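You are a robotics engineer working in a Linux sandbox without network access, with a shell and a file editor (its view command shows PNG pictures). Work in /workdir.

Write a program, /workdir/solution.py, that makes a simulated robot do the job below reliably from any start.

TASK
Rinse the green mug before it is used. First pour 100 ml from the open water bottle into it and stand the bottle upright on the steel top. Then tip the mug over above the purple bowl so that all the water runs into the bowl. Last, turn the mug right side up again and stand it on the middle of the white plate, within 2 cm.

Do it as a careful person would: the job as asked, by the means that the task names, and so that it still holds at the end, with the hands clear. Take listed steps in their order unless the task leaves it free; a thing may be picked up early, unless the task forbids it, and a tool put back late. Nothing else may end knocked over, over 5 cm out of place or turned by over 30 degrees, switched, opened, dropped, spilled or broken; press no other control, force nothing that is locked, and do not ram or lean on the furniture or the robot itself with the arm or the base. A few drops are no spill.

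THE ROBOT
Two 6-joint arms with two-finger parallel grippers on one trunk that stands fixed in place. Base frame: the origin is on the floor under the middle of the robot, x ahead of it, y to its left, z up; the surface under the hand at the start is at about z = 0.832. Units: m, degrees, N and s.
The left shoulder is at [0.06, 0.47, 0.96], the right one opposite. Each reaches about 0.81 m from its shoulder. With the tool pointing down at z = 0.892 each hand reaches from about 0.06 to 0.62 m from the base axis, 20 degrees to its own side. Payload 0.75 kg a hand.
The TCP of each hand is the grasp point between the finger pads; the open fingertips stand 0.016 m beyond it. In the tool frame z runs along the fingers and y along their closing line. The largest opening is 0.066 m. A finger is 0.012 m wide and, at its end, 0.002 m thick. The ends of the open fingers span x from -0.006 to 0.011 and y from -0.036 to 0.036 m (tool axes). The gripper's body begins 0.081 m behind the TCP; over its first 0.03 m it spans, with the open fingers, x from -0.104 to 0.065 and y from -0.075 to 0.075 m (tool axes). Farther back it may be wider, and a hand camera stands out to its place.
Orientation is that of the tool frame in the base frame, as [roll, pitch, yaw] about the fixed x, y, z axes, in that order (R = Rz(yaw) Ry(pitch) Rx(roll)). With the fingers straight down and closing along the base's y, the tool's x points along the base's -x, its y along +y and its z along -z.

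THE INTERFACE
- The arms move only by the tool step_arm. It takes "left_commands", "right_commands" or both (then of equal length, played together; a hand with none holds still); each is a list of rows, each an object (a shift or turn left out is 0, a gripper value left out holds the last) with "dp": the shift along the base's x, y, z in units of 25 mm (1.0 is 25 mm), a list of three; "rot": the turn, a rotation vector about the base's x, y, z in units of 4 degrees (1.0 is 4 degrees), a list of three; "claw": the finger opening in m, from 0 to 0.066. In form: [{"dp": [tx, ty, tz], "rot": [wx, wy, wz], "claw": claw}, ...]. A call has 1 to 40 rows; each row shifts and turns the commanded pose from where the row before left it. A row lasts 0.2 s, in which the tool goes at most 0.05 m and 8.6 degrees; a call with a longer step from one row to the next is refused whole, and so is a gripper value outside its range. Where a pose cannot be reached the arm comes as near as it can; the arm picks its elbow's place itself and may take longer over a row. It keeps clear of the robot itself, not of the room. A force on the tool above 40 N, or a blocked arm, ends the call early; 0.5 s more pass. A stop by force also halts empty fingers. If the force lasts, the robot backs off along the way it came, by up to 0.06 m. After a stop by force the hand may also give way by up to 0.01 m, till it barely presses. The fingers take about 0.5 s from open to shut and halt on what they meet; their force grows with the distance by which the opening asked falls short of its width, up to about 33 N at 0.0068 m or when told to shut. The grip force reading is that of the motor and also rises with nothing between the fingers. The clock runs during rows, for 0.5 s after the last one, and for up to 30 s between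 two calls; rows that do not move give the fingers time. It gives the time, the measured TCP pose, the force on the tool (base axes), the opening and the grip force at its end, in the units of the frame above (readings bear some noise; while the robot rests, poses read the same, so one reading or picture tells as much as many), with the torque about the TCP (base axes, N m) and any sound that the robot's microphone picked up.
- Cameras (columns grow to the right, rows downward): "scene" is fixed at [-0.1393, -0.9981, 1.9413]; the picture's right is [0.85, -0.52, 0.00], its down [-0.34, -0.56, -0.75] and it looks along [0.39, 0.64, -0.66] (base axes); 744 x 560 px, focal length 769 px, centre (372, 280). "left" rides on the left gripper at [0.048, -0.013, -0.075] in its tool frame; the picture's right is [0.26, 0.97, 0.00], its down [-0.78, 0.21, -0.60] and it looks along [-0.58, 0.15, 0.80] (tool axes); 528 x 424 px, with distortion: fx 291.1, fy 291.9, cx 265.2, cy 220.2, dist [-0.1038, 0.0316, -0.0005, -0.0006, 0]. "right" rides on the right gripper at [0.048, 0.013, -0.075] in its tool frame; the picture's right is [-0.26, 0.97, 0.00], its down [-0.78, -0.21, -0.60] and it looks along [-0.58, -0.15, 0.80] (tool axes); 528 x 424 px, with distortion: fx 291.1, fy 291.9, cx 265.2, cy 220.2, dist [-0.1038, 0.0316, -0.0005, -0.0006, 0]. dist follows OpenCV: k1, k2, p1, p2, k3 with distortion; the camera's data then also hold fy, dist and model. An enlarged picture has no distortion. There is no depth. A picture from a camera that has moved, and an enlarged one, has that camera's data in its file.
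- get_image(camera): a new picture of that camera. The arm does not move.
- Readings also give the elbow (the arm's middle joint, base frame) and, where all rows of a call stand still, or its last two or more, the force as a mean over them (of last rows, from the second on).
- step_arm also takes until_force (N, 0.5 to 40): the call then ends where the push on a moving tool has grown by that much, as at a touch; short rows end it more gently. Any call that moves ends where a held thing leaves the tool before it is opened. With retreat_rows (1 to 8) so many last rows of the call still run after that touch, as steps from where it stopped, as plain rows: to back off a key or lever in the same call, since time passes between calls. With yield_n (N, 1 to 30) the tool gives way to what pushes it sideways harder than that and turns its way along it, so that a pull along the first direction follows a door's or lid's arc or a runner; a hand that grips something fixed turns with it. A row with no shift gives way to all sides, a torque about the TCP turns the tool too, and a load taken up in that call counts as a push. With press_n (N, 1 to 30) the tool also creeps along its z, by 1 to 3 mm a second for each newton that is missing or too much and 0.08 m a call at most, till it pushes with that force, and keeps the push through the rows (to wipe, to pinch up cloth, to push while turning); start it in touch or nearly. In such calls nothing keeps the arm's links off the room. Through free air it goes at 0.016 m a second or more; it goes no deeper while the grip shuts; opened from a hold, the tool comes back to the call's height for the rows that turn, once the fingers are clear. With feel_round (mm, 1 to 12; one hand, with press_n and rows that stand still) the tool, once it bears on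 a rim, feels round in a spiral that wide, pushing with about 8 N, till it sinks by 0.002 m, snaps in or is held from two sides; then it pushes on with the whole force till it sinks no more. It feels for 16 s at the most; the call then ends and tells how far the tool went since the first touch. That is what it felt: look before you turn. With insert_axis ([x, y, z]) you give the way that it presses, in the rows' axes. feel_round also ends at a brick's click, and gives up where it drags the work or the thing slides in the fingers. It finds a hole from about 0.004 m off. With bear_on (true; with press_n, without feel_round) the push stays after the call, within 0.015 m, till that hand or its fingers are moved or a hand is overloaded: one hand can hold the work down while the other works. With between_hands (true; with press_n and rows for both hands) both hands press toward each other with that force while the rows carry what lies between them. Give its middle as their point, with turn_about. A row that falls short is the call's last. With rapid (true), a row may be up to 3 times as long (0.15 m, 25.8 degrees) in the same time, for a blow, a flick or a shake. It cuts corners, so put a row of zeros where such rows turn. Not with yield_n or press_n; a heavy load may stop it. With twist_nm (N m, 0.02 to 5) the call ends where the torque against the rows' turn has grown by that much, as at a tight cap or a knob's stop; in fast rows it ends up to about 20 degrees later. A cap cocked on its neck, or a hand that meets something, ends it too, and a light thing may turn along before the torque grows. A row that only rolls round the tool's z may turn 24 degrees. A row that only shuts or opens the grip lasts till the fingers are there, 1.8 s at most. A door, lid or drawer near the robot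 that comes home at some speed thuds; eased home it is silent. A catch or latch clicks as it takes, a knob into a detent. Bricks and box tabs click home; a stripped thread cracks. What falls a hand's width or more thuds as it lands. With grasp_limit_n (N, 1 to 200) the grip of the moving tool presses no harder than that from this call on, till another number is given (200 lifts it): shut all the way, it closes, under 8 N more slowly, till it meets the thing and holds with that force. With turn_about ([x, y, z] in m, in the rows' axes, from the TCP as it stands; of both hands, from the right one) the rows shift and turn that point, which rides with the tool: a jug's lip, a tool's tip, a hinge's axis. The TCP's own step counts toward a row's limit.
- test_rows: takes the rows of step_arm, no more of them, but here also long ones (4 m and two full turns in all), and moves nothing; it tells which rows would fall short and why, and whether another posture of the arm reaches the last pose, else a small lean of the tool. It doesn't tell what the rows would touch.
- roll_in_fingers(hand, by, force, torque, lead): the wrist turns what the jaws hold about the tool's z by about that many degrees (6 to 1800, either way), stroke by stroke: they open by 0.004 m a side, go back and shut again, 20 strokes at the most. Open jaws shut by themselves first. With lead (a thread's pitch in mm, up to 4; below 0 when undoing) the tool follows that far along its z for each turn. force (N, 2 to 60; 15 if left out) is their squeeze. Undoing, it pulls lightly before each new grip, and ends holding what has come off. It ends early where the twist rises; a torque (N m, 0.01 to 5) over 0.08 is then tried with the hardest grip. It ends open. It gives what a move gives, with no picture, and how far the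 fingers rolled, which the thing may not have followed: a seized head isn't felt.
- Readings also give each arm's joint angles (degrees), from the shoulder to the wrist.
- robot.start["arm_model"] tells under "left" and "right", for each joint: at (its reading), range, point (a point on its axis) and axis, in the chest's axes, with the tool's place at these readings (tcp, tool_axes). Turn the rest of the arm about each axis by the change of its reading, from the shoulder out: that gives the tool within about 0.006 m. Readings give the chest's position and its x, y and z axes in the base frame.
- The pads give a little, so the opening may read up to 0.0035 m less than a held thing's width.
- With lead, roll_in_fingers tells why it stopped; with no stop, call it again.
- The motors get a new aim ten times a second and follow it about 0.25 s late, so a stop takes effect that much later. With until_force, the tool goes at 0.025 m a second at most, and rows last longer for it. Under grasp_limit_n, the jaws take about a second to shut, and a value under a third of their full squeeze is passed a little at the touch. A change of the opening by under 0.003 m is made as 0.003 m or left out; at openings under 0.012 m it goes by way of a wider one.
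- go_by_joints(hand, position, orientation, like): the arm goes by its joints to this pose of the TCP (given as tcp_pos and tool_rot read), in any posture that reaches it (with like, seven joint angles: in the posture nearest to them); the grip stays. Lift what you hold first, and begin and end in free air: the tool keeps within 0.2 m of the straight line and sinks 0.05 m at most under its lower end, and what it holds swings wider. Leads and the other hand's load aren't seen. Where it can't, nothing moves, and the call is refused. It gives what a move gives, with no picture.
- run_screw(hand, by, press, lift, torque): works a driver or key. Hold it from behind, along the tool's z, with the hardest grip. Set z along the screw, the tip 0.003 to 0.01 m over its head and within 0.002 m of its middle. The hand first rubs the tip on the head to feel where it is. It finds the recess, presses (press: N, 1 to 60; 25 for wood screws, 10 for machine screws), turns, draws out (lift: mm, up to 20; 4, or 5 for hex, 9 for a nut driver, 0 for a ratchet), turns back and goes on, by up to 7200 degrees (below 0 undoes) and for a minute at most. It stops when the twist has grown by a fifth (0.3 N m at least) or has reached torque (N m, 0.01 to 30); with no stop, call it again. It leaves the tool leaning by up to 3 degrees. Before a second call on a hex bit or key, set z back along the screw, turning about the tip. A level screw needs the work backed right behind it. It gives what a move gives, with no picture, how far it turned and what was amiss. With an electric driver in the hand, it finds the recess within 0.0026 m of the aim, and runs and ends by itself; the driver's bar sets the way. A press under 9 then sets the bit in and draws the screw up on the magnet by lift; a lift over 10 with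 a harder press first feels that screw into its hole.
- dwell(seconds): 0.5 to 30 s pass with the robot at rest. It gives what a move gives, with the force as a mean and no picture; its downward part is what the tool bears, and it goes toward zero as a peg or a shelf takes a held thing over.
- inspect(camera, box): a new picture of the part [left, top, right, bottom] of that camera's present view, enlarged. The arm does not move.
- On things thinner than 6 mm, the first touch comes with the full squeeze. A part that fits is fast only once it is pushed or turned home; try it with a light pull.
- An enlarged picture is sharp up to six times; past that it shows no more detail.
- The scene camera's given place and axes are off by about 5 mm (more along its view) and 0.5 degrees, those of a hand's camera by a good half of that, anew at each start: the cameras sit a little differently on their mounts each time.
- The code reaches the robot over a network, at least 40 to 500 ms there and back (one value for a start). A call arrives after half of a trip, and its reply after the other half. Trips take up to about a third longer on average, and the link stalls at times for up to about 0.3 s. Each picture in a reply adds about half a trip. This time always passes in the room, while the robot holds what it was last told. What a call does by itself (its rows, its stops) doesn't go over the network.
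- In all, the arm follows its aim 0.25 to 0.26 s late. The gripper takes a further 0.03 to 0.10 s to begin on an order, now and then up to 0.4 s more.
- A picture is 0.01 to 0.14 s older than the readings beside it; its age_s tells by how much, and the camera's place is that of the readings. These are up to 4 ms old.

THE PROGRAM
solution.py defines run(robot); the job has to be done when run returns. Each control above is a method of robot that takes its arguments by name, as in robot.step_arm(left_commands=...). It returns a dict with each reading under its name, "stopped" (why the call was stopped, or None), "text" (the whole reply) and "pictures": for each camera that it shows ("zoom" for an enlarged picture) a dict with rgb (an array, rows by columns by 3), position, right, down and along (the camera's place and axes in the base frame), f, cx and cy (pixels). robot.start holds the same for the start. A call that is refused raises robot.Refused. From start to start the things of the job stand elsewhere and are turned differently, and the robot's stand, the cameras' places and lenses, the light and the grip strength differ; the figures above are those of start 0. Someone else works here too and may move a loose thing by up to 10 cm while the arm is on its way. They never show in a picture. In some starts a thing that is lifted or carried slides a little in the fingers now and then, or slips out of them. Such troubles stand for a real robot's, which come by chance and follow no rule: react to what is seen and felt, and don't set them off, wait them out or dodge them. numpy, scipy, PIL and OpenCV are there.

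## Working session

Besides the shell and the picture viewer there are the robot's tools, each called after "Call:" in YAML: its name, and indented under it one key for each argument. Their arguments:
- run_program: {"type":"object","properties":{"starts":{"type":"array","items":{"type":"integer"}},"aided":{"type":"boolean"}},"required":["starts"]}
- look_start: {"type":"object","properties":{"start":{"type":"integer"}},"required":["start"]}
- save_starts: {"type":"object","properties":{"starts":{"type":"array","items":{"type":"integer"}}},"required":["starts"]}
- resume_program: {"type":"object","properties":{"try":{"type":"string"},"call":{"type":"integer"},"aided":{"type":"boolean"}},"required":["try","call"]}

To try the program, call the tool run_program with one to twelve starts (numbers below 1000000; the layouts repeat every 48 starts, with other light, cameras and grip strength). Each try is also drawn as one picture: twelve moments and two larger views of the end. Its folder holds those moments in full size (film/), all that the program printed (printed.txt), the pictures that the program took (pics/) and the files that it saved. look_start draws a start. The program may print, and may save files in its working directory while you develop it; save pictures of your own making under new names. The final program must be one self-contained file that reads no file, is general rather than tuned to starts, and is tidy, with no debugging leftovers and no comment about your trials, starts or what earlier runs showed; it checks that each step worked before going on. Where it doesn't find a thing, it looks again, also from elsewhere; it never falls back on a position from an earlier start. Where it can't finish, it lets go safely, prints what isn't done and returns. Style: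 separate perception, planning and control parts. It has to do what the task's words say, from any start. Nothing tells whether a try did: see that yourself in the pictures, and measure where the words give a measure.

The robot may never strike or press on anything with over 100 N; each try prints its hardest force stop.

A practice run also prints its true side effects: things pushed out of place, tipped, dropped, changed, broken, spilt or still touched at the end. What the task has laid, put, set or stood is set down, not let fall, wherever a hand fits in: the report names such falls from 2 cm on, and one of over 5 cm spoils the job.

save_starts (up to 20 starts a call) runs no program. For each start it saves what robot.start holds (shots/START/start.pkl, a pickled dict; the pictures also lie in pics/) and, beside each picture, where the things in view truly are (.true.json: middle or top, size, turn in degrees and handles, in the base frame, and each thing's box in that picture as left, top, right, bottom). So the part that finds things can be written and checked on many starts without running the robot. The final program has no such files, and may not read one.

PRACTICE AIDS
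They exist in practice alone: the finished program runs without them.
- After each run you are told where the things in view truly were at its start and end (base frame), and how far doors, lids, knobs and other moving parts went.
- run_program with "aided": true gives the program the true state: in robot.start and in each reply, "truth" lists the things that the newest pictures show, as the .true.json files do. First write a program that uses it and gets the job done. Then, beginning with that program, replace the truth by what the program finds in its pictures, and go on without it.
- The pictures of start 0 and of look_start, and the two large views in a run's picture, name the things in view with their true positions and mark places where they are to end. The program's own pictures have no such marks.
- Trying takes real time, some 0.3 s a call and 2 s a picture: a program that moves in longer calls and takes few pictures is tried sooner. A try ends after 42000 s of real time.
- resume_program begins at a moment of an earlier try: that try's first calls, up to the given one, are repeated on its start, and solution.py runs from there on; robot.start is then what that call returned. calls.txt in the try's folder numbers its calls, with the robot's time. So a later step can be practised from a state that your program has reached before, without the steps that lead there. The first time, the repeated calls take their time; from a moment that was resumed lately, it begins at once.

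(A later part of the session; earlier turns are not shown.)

```bash
cd /workdir; cat src/g_plan.py src/h_arm.py
```

```text
# ======================================================================================
# Planning: the moves of the job
# ======================================================================================

Trial = namedtuple("Trial", "ease postures")
Trial.__doc__ = """How much room a path leaves to joint limits and things (1: ample), and its postures."""
IMPOSSIBLE = Trial(-1.0, None)

STEEP_PITCHES, LOW_PITCHES = (65.0, 55.0, 45.0, 70.0, 78.0, 85.0), (40.0, 47.0, 55.0)
BOTTLE_GRIP_HEIGHT, BOTTLE_LIFT = 0.102, 0.07
BOTTLE_APPROACH = ((0.15, 0.19), (0.07, 0.212), (0.0, 0.228), (0.0, BOTTLE_GRIP_HEIGHT))   # short of the axis, height
POUR_TILTS = np.arange(0.0, 111.0, 10.0)
TIP_TILTS = np.arange(0.0, 141.0, 10.0)
TIPS = [(short, slant, turn, side) for side in (1, -1)           # short of the bowl's middle, slant, turn of the hand
        for short, slant, turn in ((0.0, 0.0, 12.0), (0.022, -8.0, 12.0), (0.045, -8.0, 12.0), (0.022, -15.0, 25.0))]
PLATE_SIDE = 0.032                               # how far off the plate's middle a mug still stands flat


def try_path(linkage, room, tools, start=None, load=None):
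    """Try a path through these tool poses, from `start` or else from the better posture.

    `load` is what the hand holds, as balls in the tool frame.
    """
    tools = [tools[0]] + glide(*tools, step=0.035, turn=11.0)
    best = IMPOSSIBLE
    for first in linkage.postures(tools[0]) if start is None else [start]:
        path = linkage.track(first, tools) if start is not None or linkage.slack(first) > 0 else None
        if path is None:
            continue
        gap = min(room.clearance(linkage.balls(q)) for q in path)
        ease = min(gap / 0.028, min(map(linkage.slack, path)) / 10.0, min(abs(q[4]) for q in path) / 15.0)
        if load is not None:
            ease = min(ease, min(room.clearance(placed(load, tool), with_top=False) for tool in tools) / 0.028,
                       (linkage.LONGEST_LEVER - max(map(linkage.lever, path))) / 0.05)
        best = max(best, Trial(ease, path), key=lambda trial: trial.ease)
    return best


def first_good(options, what):
    """The first of these (ease, plan) pairs with ample room, else the roomiest that will do."""
    best = (0.3, None)
    for option in options:
        best = max(best, option, key=lambda pair: pair[0])
        if best[0] >= 0.95:
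            break
    print("    plan", what, round(best[0], 2))  #DBG
    if best[1] is None:
        raise Trouble(f"found no way to {what}")
    return best[1]


def bearing(linkage, place):
    return azimuth_of(place - linkage.shoulder)


def lifted_clear(room, tool, balls, gap):
    """The tool pose raised until these balls, given in its frame, clear everything by `gap`."""
    for _ in range(40):
        if room.clearance(placed(balls, tool)) >= gap:
            break
        tool = tool.shifted(0.005 * UP)
    return tool


def vacant_shift(room, place, radius):
    """The least level shift that takes a round thing at this place clear of the others."""
    shifts = lattice([-0.1, -0.1, 0.0], [0.1, 0.1, 0.0], 0.01)
    return min((shift for shift in shifts if room.vacancy(place + shift) > radius + 0.012
                and shift[0] > min(-0.001, room.front_x + radius - place[0])), key=np.linalg.norm, default=np.zeros(3))


def load_of(shape, in_hand):
    return placed(BODIES[shape], in_hand)


def gaze_options(linkage, room, target, elevation, distance, turns, above_fingers=0.0):
    for turn in turns:
        tool = gazing(linkage, target, bearing(linkage, target) + turn, elevation, distance, above_fingers)
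        trial = try_path(linkage, room, [tool])
        yield trial.ease, trial.postures and trial.postures[0]


def lookout_options(linkage, room, target):
    """Postures, higher than any of the things, from which a hand's camera surveys the top."""
    for elevation, distance in ((72.0, 0.46), (60.0, 0.50)):
        yield from gaze_options(linkage, room, target, elevation, distance, (0.0, 25.0, -25.0), above_fingers=6.0)


def handle_grasp(pitch):
    """Tool pose, in the mug's frame, with the fingers flat along the flanks of the handle's upper
    arm and their ends against the wall below it, which keeps the mug from swinging down."""
    R = pointing(180.0, pitch, camera_above=True)
    out, up = (np.interp(pitch, [40.0, 70.0, 90.0], values) for values in ([0.039, 0.042, 0.062], [0.057, 0.048, 0.042]))
    return Pose(R, [out, 0.0, up] - R @ FINGERTIP)


def handle_approach(linkage, mug, pitch):
    """Two tool poses that show rim and handle, one just above the handle, and the grasp."""
    grasp, sight = handle_grasp(pitch), pointing(180.0, pitch + 22.0, camera_above=True)[:, 2]
    looks = [Pose(grasp.R, [0.015, 0.0, 0.09] - distance * sight - grasp.R @ (linkage.camera * [1, 0, 1]))
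             for distance in (0.185, 0.145)]
    return [mug @ tool for tool in (*looks, grasp.shifted([0.018, 0.0, 0.035]), grasp)]


def way_off_handle(mug, in_hand):
    """Tool poses that take the open fingers off the handle and to where the whole mug shows."""
    return [mug @ in_hand.inverse().shifted(shift) for shift in ([0.018, 0.0, 0.03], [0.04, 0.0, 0.11])]


def carry_path(tool, goal, lift):
    return [tool, tool.shifted(lift * UP), goal.shifted(lift * UP), goal]


def mug_move_options(linkage, room, mug, goal):
    """Ways to take the mug from above and stand it at `goal`: first posture, pitch and lift.

    Very steep fingers do not keep it from swinging, so they barely lift it."""
    room = room.without(Mug)
    for pitch in STEEP_PITCHES:
        grasp = handle_grasp(pitch)
        for lift in (0.06, 0.13) if pitch <= 70.0 else (0.025,):
            tools = handle_approach(linkage, mug, pitch)[:-1] + carry_path(mug @ grasp, goal @ grasp, lift)
            trial = try_path(linkage, room, tools + way_off_handle(goal, grasp.inverse()), load=load_of(Mug, grasp.inverse()))
            yield trial.ease, trial.postures and (trial.postures[0], pitch, lift)


def mug_take_options(linkage, room, mug):
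    """Ways to take the mug: first posture and pitch."""
    for pitch in LOW_PITCHES + STEEP_PITCHES:
        trial = try_path(linkage, room.without(Mug), handle_approach(linkage, mug, pitch))
        yield trial.ease, trial.postures and (trial.postures[0], pitch)


def tip_path(room, linkage, in_hand, yaw, direction, short):
    """Tool poses that turn the held mug over towards `direction`, its lip over the bowl."""
    lip = circle(Mug.radius, Mug.height, direction - yaw)
    balls = np.concatenate([linkage.hand_balls, load_of(Mug, in_hand)])
    bowl, path = room.things[Bowl].p, []
    for tilt in TIP_TILTS:
        R = from_rotvec(tilt * heading(direction + 90.0)) @ rot_z(yaw)
        back = (short + 0.07 * max(0.0, 1.0 - tilt / 45.0)) * heading(bearing(linkage, bowl))
        place = bowl - back - 0.018 * heading(direction) + (Bowl.height + 0.03) * UP
        path.append(lifted_clear(room, Pose(R, place - R @ lip) @ in_hand.inverse(), balls, 0.03))
    return path


def tip_options(linkage, room, before, in_hand, start=None):
    """Ways to go on from the tool poses `before` and empty the held mug over the bowl."""
    room, load = room.without(Mug), load_of(Mug, in_hand)
    for short, slant, turn, side in TIPS:
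        ahead = bearing(linkage, room.things[Bowl].p) + side * turn
        tipping = tip_path(room, linkage, in_hand, ahead + 180.0, ahead - side * (90.0 - slant), short)
        upright = standing((before[-1] @ in_hand).p, (before[-1] @ in_hand).yaw, (tipping[0] @ in_hand).p[2])
        way = [upright @ in_hand.inverse(), tipping[0]]
        trial = try_path(linkage, room, before + way + tipping[1:], start, load)
        yield trial.ease, trial.postures and (trial.postures[0], way, tipping)


def set_down_options(linkage, room, start, in_hand, place, height):
    """Ways to bring the held mug, level at first, to `height` over this place, and to leave it there."""
    room, tool, load = room.without(Mug), linkage.tool(start), load_of(Mug, in_hand)
    for turn in (30.0, 15.0, 45.0, 0.0, 65.0, -20.0, -40.0):
        mug = standing(place, bearing(linkage, place) + 180.0 + turn, place[2])
        hover = mug.shifted(height * UP) @ in_hand.inverse()
        way = [Pose(hover.R, [*hover.p[:2], max(tool.p[2], hover.p[2])]), hover]
        trial = try_path(linkage, room, [tool, *way], start, load)
        if trial.postures:
            leaving = [hover, mug @ in_hand.inverse(), *way_off_handle(mug, in_hand)]
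            yield min(trial.ease, try_path(linkage, room, leaving, trial.postures[-1]).ease), (way, mug.yaw)


def bottle_grasp(azimuth, short=0.0, height=BOTTLE_GRIP_HEIGHT):
    return Pose(pointing(azimuth, 0.0, camera_above=False), height * UP - short * heading(azimuth))


def bottle_approach(bottle, azimuth):
    """Tool poses that come up to the bottle's neck and slide down over its shoulder to the grasp."""
    return [standing(bottle.p, z=bottle.p[2]) @ bottle_grasp(azimuth, *stage) for stage in BOTTLE_APPROACH]


def way_off_bottle(bottle, in_hand):
    """Tool poses that draw the open fingers off the bottle and to where its neck shows."""
    tool = bottle @ in_hand.inverse()
    return [tool.shifted(-0.03 * tool.axis + 0.01 * UP), bottle_approach(bottle, bottle.yaw)[0]]


def pour_pose(mug, ahead, tilt, lip_height):
    """Pose of the bottle as it leans to the left of `ahead`, its mouth nearing the mug's middle."""
    towards = heading(ahead + 90.0)
    R = from_rotvec(-tilt * heading(ahead)) @ rot_z(ahead)
    short = 0.012 + 0.13 * max(0.0, 1.0 - tilt / 50.0)
    return Pose(R, mug.p - short * towards + lip_height * UP - R @ [0.0, Bottle.mouth_radius, Bottle.height])


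def lip_heights(linkage, room, ahead):
    """For each of the pouring tilts, how high the bottle's lip has to be for all to stay clear.

    The hand keeps its height while the water runs: an outstretched arm rises only by jerks."""
    grasp, mug = bottle_grasp(0.0), room.things[Mug]
    balls = np.concatenate([linkage.hand_balls, load_of(Bottle, grasp.inverse())])
    heights = []
    for tilt in POUR_TILTS:
        lowest = Mug.height + 0.028 + (Bottle.height - BOTTLE_GRIP_HEIGHT) * max(np.cos(np.radians(tilt)), -0.05)
        tool = pour_pose(mug, ahead, tilt, lowest) @ grasp
        gap = np.interp(tilt, [40.0, 60.0], [0.045, 0.028])
        rise = max(lifted_clear(room.without(Mug), tool, balls, gap).p[2], lifted_clear(room, tool, balls, 0.018).p[2])
        heights.append(lowest + rise - tool.p[2])
    return np.maximum.accumulate(heights[::-1])[::-1]


Pour = namedtuple("Pour", "ahead lip_heights")


def pour_options(linkage, room, before=(), start=None):
    """Ways to go on from the tool poses `before` and pour from the held bottle into the mug."""
    room, mug, grasp = room.without(Bottle), room.things[Mug], bottle_grasp(0.0)
    for turn in (-10.0, -25.0, 5.0, -40.0, 20.0):
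        ahead = bearing(linkage, mug.p) + turn
        pour = Pour(ahead, lip_heights(linkage, room, ahead))
        tools = [pour_pose(mug, ahead, *pair) @ grasp for pair in zip(POUR_TILTS, pour.lip_heights)]
        trial = try_path(linkage, room.without(Mug), [*before, *tools], start, load_of(Bottle, grasp.inverse()))
        yield trial.ease, trial.postures and (trial.postures[0], pour)


def bottle_options(linkage, room):
    """Ways to take the bottle so that it can be poured: first posture and azimuth of the fingers."""
    bottle = room.things[Bottle]
    for turn in (30.0, 45.0, 60.0, 75.0, 90.0, 105.0, 15.0, 0.0, -30.0, -60.0):
        azimuth = bearing(linkage, bottle.p) + turn
        tools = bottle_approach(bottle, azimuth)
        tools.append(tools[-1].shifted(BOTTLE_LIFT * UP))
        if try_path(linkage, room.without(Bottle), tools).ease > 0.3:
            ease, plan = max(pour_options(linkage, room, tools), key=lambda pair: pair[0])
            yield ease, plan and (plan[0], azimuth)


def watch_options(linkage, room):
    """Postures from which a hand's camera sees into the mug while it is filled."""
    rim = room.things[Mug](Mug.height * UP)
    return gaze_options(linkage, room, rim, 60.0, 0.29, (35.0, 25.0, 50.0, -30.0, 65.0, -50.0), above_fingers=-15.0)


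def witness_options(linkage, room, target):
    """Postures from which a free hand's camera sees the other hand bring the mug to `target`."""
    for elevation, distance in ((58.0, 0.42), (48.0, 0.50), (42.0, 0.60)):
        yield from gaze_options(linkage, room, target, elevation, distance, (0.0, 20.0, -20.0))


def rinse_options(linkage, room, mug):
    """Ways to take the filled mug so that it can be emptied: first posture and pitch."""
    for pitch in LOW_PITCHES:
        tools = handle_approach(linkage, mug, pitch)
        if try_path(linkage, room.without(Mug), tools).ease > 0.3:
            for ease, plan in tip_options(linkage, room, tools, handle_grasp(pitch).inverse()):
                yield ease, plan and (plan[0], pitch)


def best_ease(options, enough=0.95):
    best = -1.0
    for ease, _ in options:
        best = max(best, ease)
        if best >= enough:
            break
    return best


def filling_ease(left, right, room, mug):
    """How well the mug can be filled, watched and taken up again at this pose, in the left arm's room."""
    room = room.having(Mug, mug)
    steps = (pour_options(right, Room(room.things)), watch_options(left, room), rinse_options(left, room, mug))
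    if any(best_ease(options, 0.3) < 0.3 for options in steps):
        return -1.0
    return best_ease(bottle_options(right, Room(room.things)))


def free_places(left, right, room):
    """Places on the top between the things, the handiest first, each with the gap round the mug there."""
    mug, others = room.things[Mug], room.without(Mug)
    centres = np.array([pose.p for pose in room.things.values()])
    places = lattice([room.front_x + Mug.radius, centres[:, 1].min(), TOP_Z], [*centres[:, :2].max(axis=0), TOP_Z], 0.015)
    gaps = np.array([others.vacancy(place) - Mug.radius for place in places])

    def distances(point):
        return np.linalg.norm((places - point)[:, :2], axis=1)

    cost = (0.3 * distances(mug.p) + 3.0 * np.maximum(0.06 - gaps, 0.0)
            + 5.0 * np.maximum(distances(right.shoulder) - 0.66, 0.0) + 2.0 * np.maximum(distances(left.shoulder) - 0.64, 0.0)
            + 2.0 * np.maximum(0.24 - distances(room.things[Bottle].p), 0.0))
    cost[gaps < 0.04] = np.inf
    for _ in range(8):
        if np.isinf(cost.min()):
            return
        best = np.argmin(cost)
        cost[distances(places[best]) < 0.04] = np.inf
        yield places[best], gaps[best]


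def filling_options(left, right, room):
    """Poses at which the mug can be filled. Where the plate takes up all that both arms
    reach with a load, the side of the plate's well has to serve."""
    plate = room.things[Plate].p
    on_plate = [(plate + circle(PLATE_SIDE, Plate.well_height, bearing(right, plate) + turn), 0.04) for turn in (180.0, 120.0)]
    for place, gap in [*free_places(left, right, room), *on_plate]:
        for turn in (40.0, 65.0, 20.0):
            goal = standing(place, bearing(left, place) + 180.0 + turn, place[2])
            ease = min(best_ease(mug_move_options(left, room, room.things[Mug], goal)), gap / 0.05)
            if ease > 0.3:
                yield min(ease, filling_ease(left, right, room, goal)), goal
                break


# ======================================================================================
# Control: arms and cameras
# ======================================================================================

class Blocked(Trouble):
    """A move was stopped by a force or a lost hold."""


class Lost(Trouble):
    """A thing is not, or no longer, where it was expected."""


class Arm:
    """One arm. Its joints are soft and stick, so commands are made to lead the wanted pose."""
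    MOST_LEAD = np.array([2.0, 3.8, 2.5, 3.0, 3.0, 3.0])           # degrees, joint by joint
    OPEN = 0.066

    def __init__(self, robot, side):
        self.robot, self.side, self.linkage = robot, side, Linkage(side)
        self.lost_load = False
        self.read(robot.start)
        self.command, self.lead, self.direction = self.pose, np.zeros(6), np.zeros(6)
        self.home, self.camera = self.joints, Camera(robot, self)

    def read(self, reply):
        reading = {key[len(self.side) + 1:]: value for key, value in reply.items() if key.startswith(self.side)}
        self.pose = Pose(Rotation.from_euler("xyz", reading["tool_rot"], degrees=True).as_matrix(), reading["tcp_pos"])
        self.width, self.force = reading["width"], np.array(reading["ft_force"])
        self.joints = self.nearest_posture(self.pose, np.delete(reading["joint angles"], 2))
        self.stopped, self.time = reply.get("stopped"), reply["time_s"]
        self.lost_load |= "left the tool" in (self.stopped or "")

    def nearest_posture(self, tool, near):
        options = [near + wrap(q - near) for q in self.linkage.postures(tool)]
        return next((q for q in options if np.abs(q - near).max() < 8.0), near)

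    def balls(self):
        return self.linkage.balls(self.joints)

    def stiction(self, q):
        """Degrees that each joint trails its command by, in the direction it last moved."""
        return np.array([0.15, 2.3 * max(self.linkage.lever(q), 0.25), 0.4, 0.2, 0.2, 0.2]) * self.direction

    def note_stop(self):
        """After a stop the robot's command is the measured pose, and the shoulder sags against its friction."""
        self.command, self.lead, self.direction = self.pose, np.zeros(6), np.eye(6)[1]

    def rest(self, seconds):
        self.read(self.robot.dwell(seconds=seconds))

    def send(self, commands, **options):
        """Play commanded tool poses, one to a row."""
        for first in range(0, len(commands), 40):
            batch = commands[first:first + 40]
            rows = [{"dp": ((b.p - a.p) / 0.025).tolist(), "rot": (to_rotvec(b.R @ a.R.T) / 4.0).tolist()}
                    for a, b in zip([self.command] + batch, batch)]
            self.read(self.robot.step_arm(**{self.side + "_commands": rows}, **options))
            if self.stopped:
                self.note_stop()
                return
            self.command = batch[-1]
        self.lead = self.nearest_posture(self.command, self.joints + self.lead) - self.joints

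    def follow(self, tools, **options):
        """Lead the tool through these closely spaced poses."""
        path = self.linkage.track(self.joints, tools)
        if path is None:
            raise Trouble(f"the {self.side} arm cannot follow its path")
        commands, before = [self.command], self.joints
        sag = np.clip(self.lead, -self.MOST_LEAD, self.MOST_LEAD) - self.stiction(before)
        for q in joint_line(self.joints, *path, step=10.0):
            moving = np.abs(q - before) > 0.06
            self.direction, before = np.where(moving, np.sign(q - before), self.direction), np.where(moving, q, before)
            commands.append(self.linkage.tool(q + sag + self.stiction(q)))
        self.send(glide(*commands, step=0.045, turn=8.0), **options)
        if self.stopped and "until_force" not in options:
            raise Blocked(f"the {self.side} arm was stopped: {self.stopped}")

    def move(self, *tools, step=0.02, turn=6.0):
        self.follow(glide(self.pose, *tools, step=step, turn=turn))

    def retreat(self, tools):
        """Go through these poses for as far as the joints allow."""
        path = glide(self.pose, *tools, step=0.012)
        while path and self.linkage.track(self.joints, path) is None:
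            path.pop()
        if path:
            self.follow(path)

    def settle(self, tool, within=0.002, tries=4):
        """Work off what the joints' friction has left of the way to this pose."""
        for _ in range(tries):
            distance, angle = self.pose.gap(tool)
            if distance < within and angle < 1.5:
                break
            self.move(tool, step=0.01)
        print("    settled", self.side, np.round((self.pose.p - tool.p) * 1e3, 1), round(self.pose.gap(tool)[1], 1), _, "lead", self.lead.round(1))  #DBG

    def swing(self, route):
        """Go by the joints through these postures; a leg that is refused is gone in halves."""
        for goal in route:
            tool, start = self.linkage.tool(goal), self.joints
            try:
                self.read(self.robot.go_by_joints(hand=self.side, position=tool.p.tolist(), orientation=euler_of(tool.R),
                                                  like=np.insert(goal, 2, 0.0).tolist()))
            except self.robot.Refused as refusal:
                print("    refused", refusal)  #DBG
                if np.abs(goal - start).max() < 15.0:
                    raise Trouble(f"the {self.side} arm cannot swing there: {refusal}") from refusal
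                self.swing([(start + goal) / 2, goal])
                continue
            self.direction = np.sign(np.round(goal - start))
            self.command, self.lead = tool, goal - self.joints
            if self.stopped:
                self.note_stop()
                raise Blocked(f"the {self.side} arm was stopped: {self.stopped}")

    def grip(self, width, force=200.0):
        self.read(self.robot.step_arm(**{self.side + "_commands": [{"claw": width}, {}, {}]}, grasp_limit_n=force))
        self.lost_load = False

    def lower_to_touch(self, goal):
        """Lower the tool until it is held up, which should be at about this pose. Tells whether it was.

        The force reading includes the joints' friction, so it is compared with that of the first,
        free part of the way down."""
        def sink(depth):
            self.move(Pose(goal.R, [*goal.p[:2], self.pose.p[2] - depth]), step=0.005)
            trace.append("%.0f/%.1f" % ((self.pose.p[2] - goal.p[2]) * 1e3, self.force[2]))  #DBG

        trace = []  #DBG
        top = self.pose.p[2]
        for _ in range(5):
            if self.pose.p[2] > top - 0.007:
                sink(0.008)
        free = [self.force[2]]
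        for _ in range(30):
            sink(0.004)
            height, push = self.pose.p[2] - goal.p[2], self.force[2] - np.median(free)
            if push > np.interp(height, [0.0, 0.025], [3.0, 6.0]):
                print("    touch", self.side, round((top - goal.p[2]) * 1e3), *trace, "end", ((self.pose.p - goal.p) * 1e3).round(1))  #DBG
                return True
            if height < -0.045:
                break
            free.append(self.force[2])
        print("    touch none", *trace)  #DBG
        return False


class Camera:
    """The scene camera, or the camera on an arm's hand."""

    def __init__(self, robot, arm=None):
        self.robot, self.arm, self.name = robot, arm, arm.side if arm else "scene"
        self.first = View(robot.start["pictures"][self.name], arm.pose.inverse() if arm else Pose())
        self.mount_error = mount_error(self.first, arm.width) if arm else None

    def view(self, picture):
        if self.arm is None:
            return View(picture)
        tool = self.arm.pose
        return View(picture, Pose(p=tool.R @ self.mount_error), [tool(hull) for hull in finger_hulls(self.arm.width)])

    def look(self):
        return self.view(self.robot.get_image(camera=self.name)["pictures"][self.name])

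    def look_closely(self, centre, radius):
        """An enlarged picture of the ball with this centre and radius."""
        local = self.arm.pose.inverse()(centre) if self.arm else centre
        size = self.first.size
        half = np.clip(radius * self.first.pixels_per_metre(local), size[1] / 12, size[1] / 2) * size / size[1]
        middle = np.clip(self.first.project(local), half, size - half)
        box = np.concatenate([middle - half, middle + half]).round().astype(int).tolist()
        return self.view(self.robot.inspect(camera=self.name, box=box)["pictures"]["zoom"])

    def sight(self, shape, places, R=np.eye(3)):
        """The thing's pose as this camera sees it among these places, or None.

        The scene camera is too far off to tell heights; it takes that of the places."""
        leeway = (0.02, 4.0) if self.arm else (0.02, 0.7)
        view = self.look()
        guesses = [(refine(view, shape, guess, *leeway).support * (shape.radius > 0.03) - 0.1 * min(rank, 2), guess)
                   for rank, guess in enumerate(candidates(view, shape, places, R))]
        for merit, guess in sorted(guesses, key=lambda pair: -pair[0])[:3]:
            close = self.look_closely(guess(0.9 * shape.height * UP), shape.view_radius)
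            fit = refine(close, shape, guess, *leeway)
            print("  sight", self.name, shape.name, [g is guess for _, g in guesses].index(True), round(guess.score, 2), round(merit, 2), "fit", fit.value.p, round(fit.value.tilt, 1), round(fit.support, 2), (fit.spread[:3].max() * 1e3).round(1))  #DBG
            draw(close, shape.edges(close, fit.value), shape.name)  #DBG
            if fit.support > shape.least_support:
                return fit.value if self.arm else at_height(close, shape, fit.value, guess.p[2])
        return None

    def sight_near(self, shape, pose, reach):
        """Look for a thing around this pose; a hand's camera may also see it too high or too low."""
        spread = np.array([reach, reach, 0.03 if self.arm else 0.0])
        return self.sight(shape, pose.p + lattice(-spread, spread, shape.grid), pose.R)
```

```bash
cd /workdir; cat src/i_work.py src/j_hands.py
```

```text
# ======================================================================================
# Control: the workplace
# ======================================================================================

class Workplace:
    """The arms, the scene camera, and where the things were last seen."""
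    AREA = ([0.17, -0.58, TOP_Z], [0.88, 0.55, TOP_Z])
    LOOKOUTS = {Mug: (("left", 0.34, 0.27), ("left", 0.40, 0.05), ("left", 0.55, 0.25), ("right", 0.50, -0.10)),
                Plate: (("right", 0.42, -0.03), ("left", 0.42, 0.05)),
                Bowl: (("left", 0.62, 0.22), ("left", 0.60, 0.05), ("right", 0.62, -0.05)),
                Bottle: (("right", 0.36, -0.30), ("right", 0.40, -0.15), ("right", 0.40, -0.42))}

    def __init__(self, robot):
        self.left, self.right = Arm(robot, "left"), Arm(robot, "right")
        self.scene = Camera(robot)
        self.things = {}
        self.watched = None                      # the thing that the right hand's camera is set on

    def room(self, arm):
        return Room(dict(self.things), (self.right if arm is self.left else self.left).balls())

    def go_to(self, arm, posture):
        route = free_route(arm.linkage, self.room(arm), arm.joints, posture)
        if route is None:
            raise Trouble(f"the {arm.side} arm has no free way")
        if arm is self.right:
            self.watched = None
        arm.swing(route)

    def go_home(self, arm):
        if np.abs(arm.joints - arm.home).max() > 3.0:
            self.go_to(arm, arm.home)

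    def survey(self, needed):
        """Find the things that are still needed; the others only have to be kept clear of."""
        for shape in (Bottle, Mug, Plate, Bowl):
            if shape in needed:
                self.find(shape)
            else:
                self.refresh(shape)
        self.find_lid()

    def find(self, shape):
        """Search with the scene camera, then with the hands' cameras from high above."""
        places = lattice(*self.AREA, shape.grid)
        pose = self.scene.sight(shape, places)
        for side, x, y in self.LOOKOUTS[shape]:
            if pose is None:
                pose = self.look_out(getattr(self, side), shape, np.array([x, y, TOP_Z]), places)
        if pose is None:
            raise Trouble(f"the {shape.name} was not found")
        self.things[shape] = standing(pose.p)

    def look_out(self, arm, shape, target, places):
        try:
            self.go_to(arm, first_good(lookout_options(arm.linkage, self.room(arm), target), "look around"))
        except Trouble:
            return None
        pose = arm.camera.sight(shape, np.concatenate([places + rise * UP for rise in (-0.018, 0.0, 0.018)]))
        pose = levelled(pose, arm.pose.p) if pose else self.scene.sight(shape, places)
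        self.go_home(arm)
        return pose

    def find_lid(self):
        """The bottle's lid only has to be kept clear of; it may be missing or hidden."""
        view, places = self.scene.look(), lattice(*self.AREA, Lid.grid)
        ring = view.project(self.things[Bottle](Bottle.ring))
        found = candidates(view, Lid, places[np.linalg.norm(view.project(places) - ring, axis=1) > 22.0], least=0.55)
        if found:
            self.things[Lid] = found[0]

    def refresh(self, *shapes):
        """Note where these things are now, as far as the scene camera sees them."""
        for shape in shapes:
            known = self.things[shape]
            seen = self.scene.sight_near(shape, known, 0.13)
            if seen:
                self.things[shape] = standing(seen.p, known.yaw, known.p[2])

    def watch(self, shape):
        """Bring the right hand's camera to where it sees this thing and what is held over it."""
        try:
            options = witness_options(self.right.linkage, self.room(self.right), self.things[shape]((shape.height + 0.04) * UP))
            self.go_to(self.right, first_good(options, f"look at the {shape.name}"))
        except Trouble as trouble:
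            print(f"The right hand cannot help: {trouble}")
            return False
        self.watched = shape
        return True

    def cameras_on(self, shape):
        """Cameras that may see this thing, the handiest first."""
        if self.watched is shape:
            yield self.right.camera
        yield self.scene
        if self.watch(shape):
            yield self.right.camera
            yield self.scene

    def mug_from(self, shape, mug):
        """Where the mug, which is at about this pose, lies from the middle of that thing's foot.

        One camera has to see both, so that its errors cancel."""
        for camera in self.cameras_on(shape):
            known = self.things[shape]
            seen = camera.sight_near(shape, known, 0.15)
            seen_mug = seen and camera.sight_near(Mug, Pose(seen.R @ mug.R, mug.p), 0.08)
            if seen and camera is self.scene:
                seen = self.things[shape] = standing(seen.p)
            if seen_mug:
                return seen.inverse()(seen_mug.p)
        raise Lost(f"the mug and the {shape.name} do not show together")


# ======================================================================================
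# Control: handling the mug and the bottle
# ======================================================================================

class Hand:
    """An arm that takes one thing, carries it and sets it down."""
    shape = way_off = HELD_WIDTHS = SQUEEZE = None
    HOVER = 0.04                                 # height from which a load is felt down

    def __init__(self, work, arm):
        self.work, self.arm, self.camera, self.linkage = work, arm, arm.camera, arm.linkage
        self.in_hand = None                      # pose of the held thing in the tool frame
        self.as_gripped = None                   # the same when it was gripped
        self.taken_from = None                   # the thing's pose when it was gripped
        self.trail = []                          # poses through which it was carried since
        self.way_out = []                        # tool poses that lead from here to free air

    def room(self):
        return self.work.room(self.arm)

    def close_in(self, seen, approach, sight, tolerances):
        """Go through the tool poses `approach(seen)`, looking and aiming anew at each of them."""
        for stage, tolerance in enumerate(tolerances):
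            for attempt in range(4):
                if stage or attempt:
                    tools = approach(seen)
                    self.way_out = tools[max(stage - 1, 0)::-1]
                    self.arm.move(tools[stage], step=0.012)
                    self.arm.settle(tools[stage], within=0.6 * tolerance)
                now = sight(seen, stage)
                if now is None or now.gap(seen)[0] > (0.03 if stage else 0.06):
                    raise Lost(f"the {self.shape.name} is not where it was")
                seen = now
                print("  stage", stage, "off", (approach(seen)[stage].p - self.arm.pose.p) * 1e3, round(self.arm.pose.gap(approach(seen)[stage])[1], 1))  #DBG
                if self.arm.pose.gap(approach(seen)[stage])[0] < tolerance:
                    break
        return seen

    def grip(self, seen):
        in_hand = self.arm.pose.inverse() @ seen
        self.arm.grip(0.0, self.SQUEEZE)
        print("  gripped", self.arm.width)  #DBG
        self.in_hand, self.as_gripped, self.taken_from, self.trail = in_hand, in_hand, seen, []
        track(self, "grip")  #DBG
        self.check_hold()

    def holds(self):
        return self.in_hand and not self.arm.lost_load and self.HELD_WIDTHS[0] < self.arm.width < self.HELD_WIDTHS[1]

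    def check_hold(self):
        if not self.holds():
            raise Lost(f"the {self.shape.name} is not in the fingers")

    def measure_hold(self):
        """See how the load sits in the fingers now. Gives how far it has slid since the last look."""
        self.check_hold()
        before, self.in_hand = self.in_hand, self.seen_hold() or self.in_hand
        return self.slide_since(before)

    def slide_since(self, in_hand):
        return self.in_hand.inverse().gap(in_hand.inverse())[0]

    def check_seat(self, most_slide):
        print("    slide", self.shape.name, round(self.slide_since(self.as_gripped) * 1e3, 1))  #DBG
        if self.slide_since(self.as_gripped) > most_slide:
            raise Lost(f"the {self.shape.name} has slid too far in the fingers")

    def lift(self, height):
        self.carry(self.arm.pose.shifted(height * UP), step=0.008)
        self.measure_hold()

    def carry(self, *tools, **pace):
        self.trail += [tool @ self.in_hand for tool in tools]
        self.arm.move(*tools, **pace)
        track(self, "carry")  #DBG
        self.check_hold()

    def put_back(self):
        """Retrace the trail and stand the load where it was taken, or beside what has been moved there."""
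        work, shape, arm = self.work, self.shape, self.arm
        work.refresh(Plate, Bowl)
        shift = vacant_shift(self.room().without(shape), work.things[shape].p, shape.radius)
        remoteness = [np.dot(pose.gap(arm.pose @ self.in_hand), [1.0, 0.002]) for pose in self.trail]
        for leg in self.trail[int(np.argmin(remoteness)):0:-1], [self.trail[0].shifted(shift)]:
            self.measure_hold()
            if leg:
                arm.move(*(pose @ self.in_hand.inverse() for pose in leg))
        self.measure_hold()
        self.lower(self.taken_from.shifted(shift) @ self.in_hand.inverse())
        work.things[shape], self.taken_from, self.trail = work.things[shape].shifted(shift), self.taken_from.shifted(shift), []
        self.let_go()

    def lower(self, tool):
        """Bring the load down onto its support, which it should meet with the tool at this pose."""
        self.arm.move(tool.shifted(self.HOVER * UP), step=0.01)
        track(self, "hover")  #DBG
        if not self.arm.lower_to_touch(tool):
            raise Trouble(f"the {self.shape.name} met no support")
        track(self, "down")  #DBG

    def let_go(self):
        """Open the fingers and take them out into free air."""
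        way = self.way_off(self.arm.pose @ self.in_hand, self.in_hand) if self.in_hand else self.way_out
        self.arm.grip(Arm.OPEN)
        self.in_hand, self.way_out = None, []
        self.arm.retreat(way)


class MugHand(Hand):
    shape, HELD_WIDTHS, SQUEEZE = Mug, (0.005, 0.02), 200.0
    way_off = staticmethod(way_off_handle)
    error = np.zeros(3)                          # of the arm's readings, as last found at the mug

    def sight(self, expected, stage):
        """The mug's pose, handle and all. From the later stages only a part of it shows."""
        if stage < 2:
            body = self.camera.sight_near(Mug, expected, 0.035 if stage else 0.07)
            view = body and self.camera.look_closely(body(0.08 * UP), 0.085)
            guess, leeway = body and handle_yaw(view, body), (0.003, 1.0)
        else:
            view, guess, leeway = self.camera.look_closely(expected(0.08 * UP), 0.085), expected, (0.005, 1.5)
        if guess is None:
            return None
        fit = refine(view, Mug, guess, *leeway, with_handle=True)
        print("  handle", fit.value.p, round(fit.value.yaw, 1), to_rotvec(fit.value.R @ rot_z(-fit.value.yaw)).round(1), round(fit.support, 2), (fit.spread * [1e3, 1e3, 1e3, 1, 1, 1]).round(1))  #DBG
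        print("    end", stage, end_offset(view, fit.value))  #DBG
        draw(view, Mug.edges(view, fit.value) + Mug.handle_edges(view, fit.value), "handle")  #DBG
        return fit.value if fit.support > 0.45 else None

    def find_handle(self):
        """Look down on the mug to learn how it is turned."""
        mug = self.work.things[Mug]
        options = gaze_options(self.linkage, self.room(), mug(0.09 * UP), 76.0, 0.27, (35.0, 60.0, 20.0, -35.0), 9.0)
        self.work.go_to(self.arm, first_good(options, "look at the mug"))
        seen = self.sight(mug, 0)
        if seen is None:
            raise Lost("the mug or its handle does not show")
        self.work.things[Mug] = standing(mug.p, seen.yaw, mug.p[2])

    def take(self, posture, pitch):
        """Grip the mug by its handle."""
        mug = self.work.things[Mug]

        def sight(expected, stage):
            seen = self.sight(expected, stage)
            return seen if seen and abs(wrap(seen.yaw - mug.yaw)) < 25.0 else None

        self.work.go_to(self.arm, posture)
        seen = self.close_in(mug, lambda pose: handle_approach(self.linkage, pose, pitch), sight, (0.06, 0.012, 0.006, 0.0035))
        self.error = np.clip(seen.p - mug.p, -0.02, 0.02)
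        self.grip(seen)

    def seen_hold(self):
        view = self.camera.look_closely(self.arm.pose(self.in_hand(0.07 * UP)), 0.085)
        view.hidden = ()                         # the handle lies in front of the fingers
        return held_mug(view, self.arm.pose, self.in_hand)

    def place_of(self, shape, resting_at=None):
        """Where the middle of this thing's foot is in the arm's readings, judged from the held mug."""
        self.measure_hold()
        mug = self.arm.pose @ self.in_hand
        guess = mug.shifted(-self.error)
        return mug.p - self.work.mug_from(shape, Pose(guess.R, [*guess.p[:2], resting_at or guess.p[2]]))

    def relocate(self):
        """Take the mug from above and stand it where it can be filled and taken up again."""
        things = self.work.things
        goal = first_good(filling_options(self.linkage, self.work.right.linkage, self.room()), "place the mug for filling")
        posture, pitch, lift = first_good(mug_move_options(self.linkage, self.room(), things[Mug], goal), "move the mug")
        print("@@ relocate", goal.p, pitch, lift)  #DBG
        on_plate, plate = goal.p[2] > TOP_Z, things[Plate]
        self.take(posture, pitch)
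        self.lift(lift)
        self.work.refresh(Plate, Bowl)
        if on_plate:
            self.work.watch(Plate)
        if level_distance(things[Plate].p, plate.p) > 0.02 or not on_plate and self.room().without(Mug).vacancy(goal.p) < 0.065:
            raise Lost("the place for filling has changed")
        target = Pose(rot_z(goal.yaw - self.taken_from.yaw) @ self.taken_from.R, goal.p + self.error)
        self.carry(target.shifted(lift * UP) @ self.in_hand.inverse())
        if on_plate:
            self.lower_onto_plate(goal.shifted(-plate.p))
        else:
            self.measure_hold()
            self.lower(target @ self.in_hand.inverse())
            things[Mug] = goal
        self.let_go()
        print("@@ stood", brief(truth_of(self.arm.robot, camera="left").get("mug")), round(goal.yaw))  #DBG

    def empty(self):
        """Take the mug, turn it over above the bowl until it has drained, and turn it back."""
        arm, things = self.arm, self.work.things
        self.work.refresh(Mug, Bowl)
        if best_ease(rinse_options(self.linkage, self.room(), things[Mug]), 0.3) < 0.3:
            self.relocate()
        self.take(*first_good(rinse_options(self.linkage, self.room(), things[Mug]), "take the mug"))
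        self.lift(0.04)
        self.work.refresh(Bowl)
        bowl = things[Bowl].shifted(self.error)
        for attempt in range(5):
            options = tip_options(self.linkage, self.room().having(Bowl, bowl), [arm.pose], self.in_hand, arm.joints)
            _, way, tipping = first_good(options, "tip the mug over the bowl")
            arrived = attempt and arm.pose.gap(way[-1])[0] < 0.05
            self.carry(*way, step=0.015)
            if arrived:
                break
            print("  bowl", bowl.p)  #DBG
            bowl = Pose(p=self.place_of(Bowl))
            print("  bowl", bowl.p)  #DBG
        else:
            raise Lost("the bowl or the mug does not stay in its place")
        self.measure_hold()
        self.check_seat(0.012)
        self.carry(*tipping[1:5], turn=5.0)
        self.carry(*tipping[5:], turn=2.5)
        arm.rest(3.0)
        tipped = arm.pose
        print("@@ tipped", round((tipped @ self.in_hand).tilt), tip_error(self, bowl))  #DBG
        self.carry(*tipping[::-1])
        self.measure_hold()
        if (tipped @ self.in_hand).tilt < 110.0:
            raise Trouble("the mug did not turn far enough")

    def stand_on_plate(self):
        """Bring the mug over the plate, stand it on the middle and let go."""
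        arm, things = self.arm, self.work.things
        if self.in_hand is None:
            self.take(*first_good(mug_take_options(self.linkage, self.room(), things[Mug]), "take the mug"))
            self.lift(0.06)
        self.work.refresh(Plate)
        self.work.watch(Plate)
        well = things[Plate](Plate.well_height * UP) + self.error
        way, yaw = first_good(set_down_options(self.linkage, self.room(), arm.joints, self.in_hand, well, 0.06), "reach the plate")
        self.carry(*way)
        self.lower_onto_plate(standing(-Mug.middle * heading(yaw), yaw, Plate.well_height))
        self.let_go()

    def lower_onto_plate(self, spot):
        """Aim and lower the mug until it is seen to stand at this pose from the plate's foot."""
        arm, things, touching = self.arm, self.work.things, False
        for attempt in range(8):
            goal = spot.shifted(self.place_of(Plate, TOP_Z + Plate.well_height if touching else None))
            mug, tool = arm.pose @ self.in_hand, goal @ self.in_hand.inverse()
            miss = level_distance(mug.p, goal.p)
            print("  over plate", ((mug.p - goal.p) * 1e3).round(1))  #DBG
            if touching and miss < 0.004 + 0.0006 * attempt:
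                break
            hover = tool.shifted(self.HOVER * UP)
            self.carry(arm.pose.shifted(max(hover.p[2] - arm.pose.p[2], 0.0) * UP), hover, step=0.012)
            arm.settle(hover)
            touching = miss < 0.012
            if touching:
                self.lower(tool)
        else:
            raise Trouble("the mug does not come to its place on the plate")
        things[Mug] = spot.shifted(things[Plate].p)


class BottleHand(Hand):
    shape, HELD_WIDTHS, SQUEEZE = Bottle, (0.05, 0.0645), 11.0
    way_off = staticmethod(way_off_bottle)
    stripe = None                                # height at which the label's stripe showed on gripping

    def sight(self, expected, stage):
        view = self.camera.look_closely(expected(Bottle.ring), 0.04 if stage else 0.085)
        return bottle_from_aside(view, expected, 0.03 if stage else 0.07)

    def take(self):
        """Centre the open fingers over the neck, slide them down the shoulder, grip and lift."""
        posture, azimuth = first_good(bottle_options(self.linkage, self.room()), "take the bottle")
        self.work.go_to(self.arm, posture)
        seen = self.close_in(self.work.things[Bottle], lambda pose: bottle_approach(pose, azimuth), self.sight, (0.06, 0.012, 0.0025))
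        tools = bottle_approach(seen, azimuth)
        self.way_out = tools[-2::-1]
        self.arm.move(tools[-1], step=0.008)
        self.arm.settle(tools[-1], within=0.003, tries=2)
        self.grip(standing(seen.p, azimuth, seen.p[2]))
        self.stripe = stripe_height(self.camera.look(), self.arm.pose @ self.in_hand) or Bottle.stripe_height
        self.lift(BOTTLE_LIFT)

    def seen_hold(self):
        stripe = stripe_height(self.camera.look(), self.arm.pose @ self.as_gripped)
        print("  stripe", self.stripe, stripe)  #DBG
        return stripe and self.as_gripped @ Pose(p=min(stripe - self.stripe, 0.003) * UP)

    def stand(self):
        """Stand the bottle on the top and see that it is upright. One that fell there is taken again."""
        if self.trail:
            if self.in_hand is None:
                self.take()
            self.put_back()
            if self.sight(Pose(p=self.taken_from.p), 0) is None:
                raise Lost("the bottle does not show upright")
        self.work.go_home(self.arm)
```

```bash
cd /workdir; cat src/k_pour.py src/l_job.py; cat dev/dbg.py dev/build.py
```

```text
# ======================================================================================
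# Control: pouring
# ======================================================================================

class Pouring:
    """The right hand tilts the bottle while the left hand's camera watches its mouth and the water."""
    TARGET, ENOUGH, FIRST_POUR = 100.0, 97.0, 90.0                # ml
    DRY_TILT = 45.0                              # nothing runs out up to here

    def __init__(self, work, hand, millilitres):
        self.work, self.hand, self.arm, self.camera = work, hand, hand.arm, work.left.camera
        self.millilitres = millilitres
        self.aim = work.things[Mug]              # the mug's place as the right arm reads it
        self.mug = self.camera.sight_near(Mug, Pose(p=self.aim.p), 0.06)
        if self.mug is None:
            raise Lost("the mug is not where it was")
        self.plan = first_good(pour_options(hand.linkage, hand.room(), [self.arm.pose], self.arm.joints), "pour")[1]
        self.tilt, self.gauge = 0.0, None

    def run(self):
        self.lead_up()
        tilt, rate = self.DRY_TILT + 4.0, None
        for _ in range(12):
            tilt, rate = self.top_up(tilt, rate) if rate else self.pour(tilt)
            if self.millilitres >= self.ENOUGH:
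                return
            if rate is None or self.has_slid():
                self.take_aim()
        raise Trouble("the water does not run")

    def has_slid(self):
        return self.hand.measure_hold() > 0.006

    def tool_at(self, tilt):
        lip_height = np.interp(tilt, POUR_TILTS, self.plan.lip_heights)
        return pour_pose(self.aim, self.plan.ahead, tilt, lip_height) @ self.hand.in_hand.inverse()

    def look(self):
        """A picture of the mug and the bottle's mouth, if the mug still stands where it did."""
        view = self.camera.look_closely(self.mug(0.105 * UP), 0.068)
        fit = refine(view, Mug, self.mug, 0.003, 0.3)
        if fit.support < 0.45 or fit.value.gap(self.mug)[0] > 0.004:
            raise Lost("the mug was moved")
        return view

    def expected_bottle(self):
        """The bottle's pose as the left camera should see it."""
        return self.mug @ Pose(p=-self.aim.p) @ self.arm.pose @ self.hand.in_hand

    def aim_by(self, bottle):
        """Correct the aim by where the left camera sees the bottle. Gives the size of the correction."""
        miss = self.mug.R.T @ (bottle(Bottle.ring) - self.expected_bottle()(Bottle.ring))
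        print("  aim", round(self.tilt, 1), miss * 1e3)  #DBG
        self.aim = self.aim.shifted(-miss)
        return np.linalg.norm(miss)

    def lead_up(self):
        """Bring the bottle, tilted but not running, to where its mouth is seen over the mug."""
        self.hand.carry(self.tool_at(0.0), step=0.015)
        self.look()
        self.hand.measure_hold()
        self.hand.carry(*map(self.tool_at, (10.0, 20.0, 30.0, 40.0, self.DRY_TILT)), step=0.015, turn=4.0)
        self.tilt = self.DRY_TILT
        self.take_aim()
        self.hand.trail += [self.tool_at(tilt) @ self.hand.in_hand for tilt in POUR_TILTS[POUR_TILTS > self.DRY_TILT]]
        self.gauge = WaterGauge(self.look(), self.mug)

    def take_aim(self):
        """Search for the bottle's mouth while nothing runs, and bring it to its place."""
        self.hand.measure_hold()
        self.hand.check_seat(0.02 if self.millilitres < 60.0 else 0.033)
        for _ in range(4):
            self.arm.settle(self.tool_at(self.tilt), within=0.004)
            bottle = self.camera.sight_near(Bottle, self.expected_bottle(), 0.06)
            if bottle is None:
                raise Lost("the bottle's mouth does not show")
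            if self.aim_by(bottle) < 0.005:
                break

    def tilt_to(self, tilt):
        self.tilt = tilt
        self.arm.move(self.tool_at(tilt), step=0.02, turn=8.0)
        self.hand.check_hold()

    def pour(self, tilt):
        """Tilt on as long as the flow is too thin, and stop it just short of the target.

        Gives the last tilt and the flow at that tilt; no flow if the bottle slid in the fingers."""
        readings, rate, slid = [], 0.0, False
        caution = np.interp(self.millilitres, [20.0, 70.0], [1.0, 0.4])
        try:
            while tilt < POUR_TILTS[-1]:
                before = self.arm.time
                self.tilt_to(tilt)
                view = self.look()
                fit = refine(view, Bottle, self.expected_bottle(), 0.004, 3.0)
                slid = (fit.support < 0.55 or self.aim_by(fit.value) > 0.005) and self.has_slid()
                if slid:
                    break
                held = self.gauge.millilitres(view)
                print("  pour", self.arm.time, round(tilt, 1), held and round(held, 1), round(self.gauge.step, 3), round(fit.support, 2), round(rate, 1))  #DBG
                if held is None and not readings:
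                    tilt += caution * np.interp(tilt, [70.0, 82.0], [2.5, 1.3])
                    continue
                if held is None:
                    break
                readings = (readings or [(before - 1.0, self.millilitres)]) + [(self.arm.time, held)]
                rate, held = trend(readings)
                cycle = self.arm.time - before
                if held + rate * 1.1 * cycle >= self.FIRST_POUR:
                    break
                if rate < np.clip((self.TARGET - held) / 5.0, 3.0, 8.0):
                    tilt += np.interp(tilt, [70.0, 85.0], [1.4, 0.6])
        finally:
            self.tilt_to(max(self.tilt - 14.0, self.DRY_TILT))
        self.measure()
        return (tilt - 3.0, None) if slid else (tilt, max(rate, 2.0))

    def top_up(self, tilt, rate):
        """Let the water run for as long as the missing amount takes."""
        before, resting = self.millilitres, self.tool_at(self.tilt)
        seconds = min((self.TARGET - before) / rate, 5.0)
        running = self.tool_at(min(tilt, POUR_TILTS[-1]))
        self.arm.follow(glide(self.arm.pose, running, turn=4.0) + [running] * int(seconds / 0.2) + glide(running, resting, turn=8.0))
        self.measure()
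        flow = (self.millilitres - before) / seconds
        return (tilt + 1.0, rate) if flow < 0.6 * rate else (tilt, flow)

    def measure(self):
        """Read the gauge once the water is calm."""
        self.arm.rest(2.5)
        self.millilitres = self.gauge.millilitres(self.look()) or self.millilitres
        print("@@ measured", round(self.millilitres, 1), round(self.gauge.step, 3), round(self.gauge.level * 1e3, 2))  #DBG


def trend(readings, span=3.5):
    """Slope and last value of a line through the newest of these (time, value) readings."""
    times, values = np.array(readings).T
    newest = np.arange(len(times)) >= min(np.searchsorted(times, times[-1] - span), len(times) - 3)
    slope, last = np.polyfit(times[newest] - times[-1], values[newest], 1)
    return max(float(slope), 0.0), float(last)


# ======================================================================================
# Control: the job
# ======================================================================================

Step = namedtuple("Step", "name action needed")


class Job:
    ATTEMPTS = 5

    def __init__(self, robot):
        self.work = Workplace(robot)
        self.mug, self.bottle = MugHand(self.work, self.work.left), BottleHand(self.work, self.work.right)
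        self.troubles = (Trouble, robot.Refused, ValueError, ArithmeticError, cv2.error)
        self.millilitres = 0.0
        self.steps = [Step("pour 100 ml into the mug", self.fill, (Bottle, Mug, Bowl, Plate)),
                      Step("stand the bottle on the top", self.bottle.stand, (Bottle, Mug, Bowl, Plate)),
                      Step("empty the mug into the bowl", self.mug.empty, (Mug, Bowl, Plate)),
                      Step("stand the mug on the plate", self.serve, (Mug, Plate))]

    def run(self):
        """Do the steps in their order; after trouble, put things down, look anew and try again."""
        failures, looked = 0, False
        while self.steps and failures < self.ATTEMPTS:
            step = self.steps[0]
            looked = looked or self.attempt("look around", partial(self.look_around, step.needed))
            if looked and self.attempt(step.name, step.action):
                self.steps.pop(0)
                failures = 0
            else:
                failures, looked = failures + 1, False
                self.withdraw()
        self.withdraw()
        print("Not done: " + "; ".join(step.name for step in self.steps) if self.steps else "The job is done.")

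    def attempt(self, name, action):
        """Tells whether the action went through."""
        try:
            action()
        except self.troubles as trouble:
            print(f"Trouble while trying to {name}: {trouble}")
            if not isinstance(trouble, Trouble): print(__import__("traceback").format_exc())  #DBG
            return False
        return True

    def look_around(self, needed):
        self.work.survey(needed)
        self.mug.find_handle()

    def withdraw(self):
        """Put down what the hands hold and take them clear of the things."""
        for hand in (self.bottle, self.mug):
            for _ in range(3):
                if hand.holds():
                    self.attempt(f"put the {hand.shape.name} down", hand.put_back)
            self.attempt("let go", hand.let_go)
            self.attempt("withdraw", partial(self.work.go_home, hand.arm))

    def fill(self):
        if self.millilitres >= Pouring.ENOUGH:
            return
        work, left = self.work, self.work.left
        if filling_ease(left.linkage, work.right.linkage, work.room(left), work.things[Mug]) < 0.6:
            self.mug.relocate()
        work.go_to(left, first_good(watch_options(left.linkage, work.room(left)), "watch the mug"))
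        work.refresh(Mug, Plate, Bowl)
        self.bottle.take()
        pouring = Pouring(work, self.bottle, self.millilitres)
        try:
            pouring.run()
        finally:
            self.millilitres = pouring.millilitres

    def serve(self):
        self.mug.stand_on_plate()
        mug = self.work.things[Mug]
        axis = self.work.mug_from(Plate, mug)
        miss = max(np.hypot(*point[:2]) for point in (axis, axis + 2 * Mug.middle * heading(mug.yaw)))
        print("@@ off", round(miss * 1e3, 1))  #DBG
        if miss > 0.018:
            raise Trouble(f"the mug stands {miss * 1000:.0f} mm off the plate's middle")


def run(robot):
    Job(robot).run()
np.set_printoptions(precision=4,suppress=True,linewidth=200)
_N=[0]
def draw(view,edges,tag):
    im=np.ascontiguousarray(view.rgb[:,:,::-1].astype(np.uint8))
    im[view.free<.5]//=2
    for e in edges:
        ok=np.broadcast_to(e.in_sight,len(e.points))
        for u,k in zip(view.project(e.points),ok):
            if k and np.abs(u).max()<3000: cv2.circle(im,(int(u[0]*8-4),int(u[1]*8-4)),6,(0,0,255),-1,cv2.LINE_AA,3)
    _N[0]+=1; cv2.imwrite('d%03d_%s.jpg'%(_N[0],tag),im)
def truth_of(robot,*names,camera='scene'):
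    T={t['name'].split()[-1]:t for t in robot.get_image(camera=camera).get('truth',[])}
    for n in names: print('   TRUTH',{k:v for k,v in T.get(n,{}).items() if k not in('box',)})
    return T
import builtins
_log=open('log.txt','w')
def print(*a):
    s=' '.join(map(str,a)); _log.write(s+'\n'); _log.flush()
    if s.startswith('@@') or not s.startswith((' ','mount')): builtins.print(s)

def brief(t): return t and (t['centre'],t.get('tilt'))

def end_offset(view,pose):
    out=[]
    for e in Mug.handle_edges(view,pose):
        uv,n,o,w,seen=edge_offsets(view,e,14); out+=[np.median(o)/view.pixels_per_metre(e.points[0])*1e3,w.mean()]
    return np.round(out,1)
def track(hand,tag):
    if 'truth' not in hand.arm.robot.start or hand.in_hand is None: return
    t=truth_of(hand.arm.robot,camera=hand.arm.side).get(hand.shape.name)
    if t is None: return print('    track',tag,'unseen')
    P=hand.arm.pose@hand.in_hand; c=P([0.019,0,0.0475] if hand.shape is Mug else [0,0,0.1065])
    print('    track',hand.shape.name,tag,round(hand.arm.time),'err',((np.array(t['centre'])-c)*1e3).round(0),'tilt',t.get('tilt',0),round(P.tilt),'z',t['centre'][2],'w',hand.arm.width)
def tip_error(hand,bowl):
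    T=truth_of(hand.arm.robot,camera='left'); T.update(truth_of(hand.arm.robot))
    if 'mug' not in T or 'bowl' not in T: return ''
    c=(hand.arm.pose@hand.in_hand)([0.019,0,0.0475]); e=(np.array(T['mug']['centre'])-T['bowl']['centre'])-(c-bowl([0,0,.0475]))
    return 'err rad/tan/z',(e@rot_z(bearing(hand.linkage,bowl.p))*1e3).round().tolist(),T['mug'].get('tilt'),'lever',round(hand.linkage.lever(hand.arm.joints),3)
import sys,glob
final='--final' in sys.argv; extra=[a for a in sys.argv[1:] if a!='--final']
text=''.join(open(f).read() for f in sorted(glob.glob('/workdir/src/*.py')))
if final: text=''.join(l for l in text.splitlines(True) if '#DBG' not in l)
else: text+='\n\n'+open('/workdir/dev/dbg.py').read()
for f in extra: text+='\n\n'+open(f).read()
open('/workdir/solution.py','w').write(text); compile(text,'solution.py','exec'); print(len(text.splitlines()),'lines')
```

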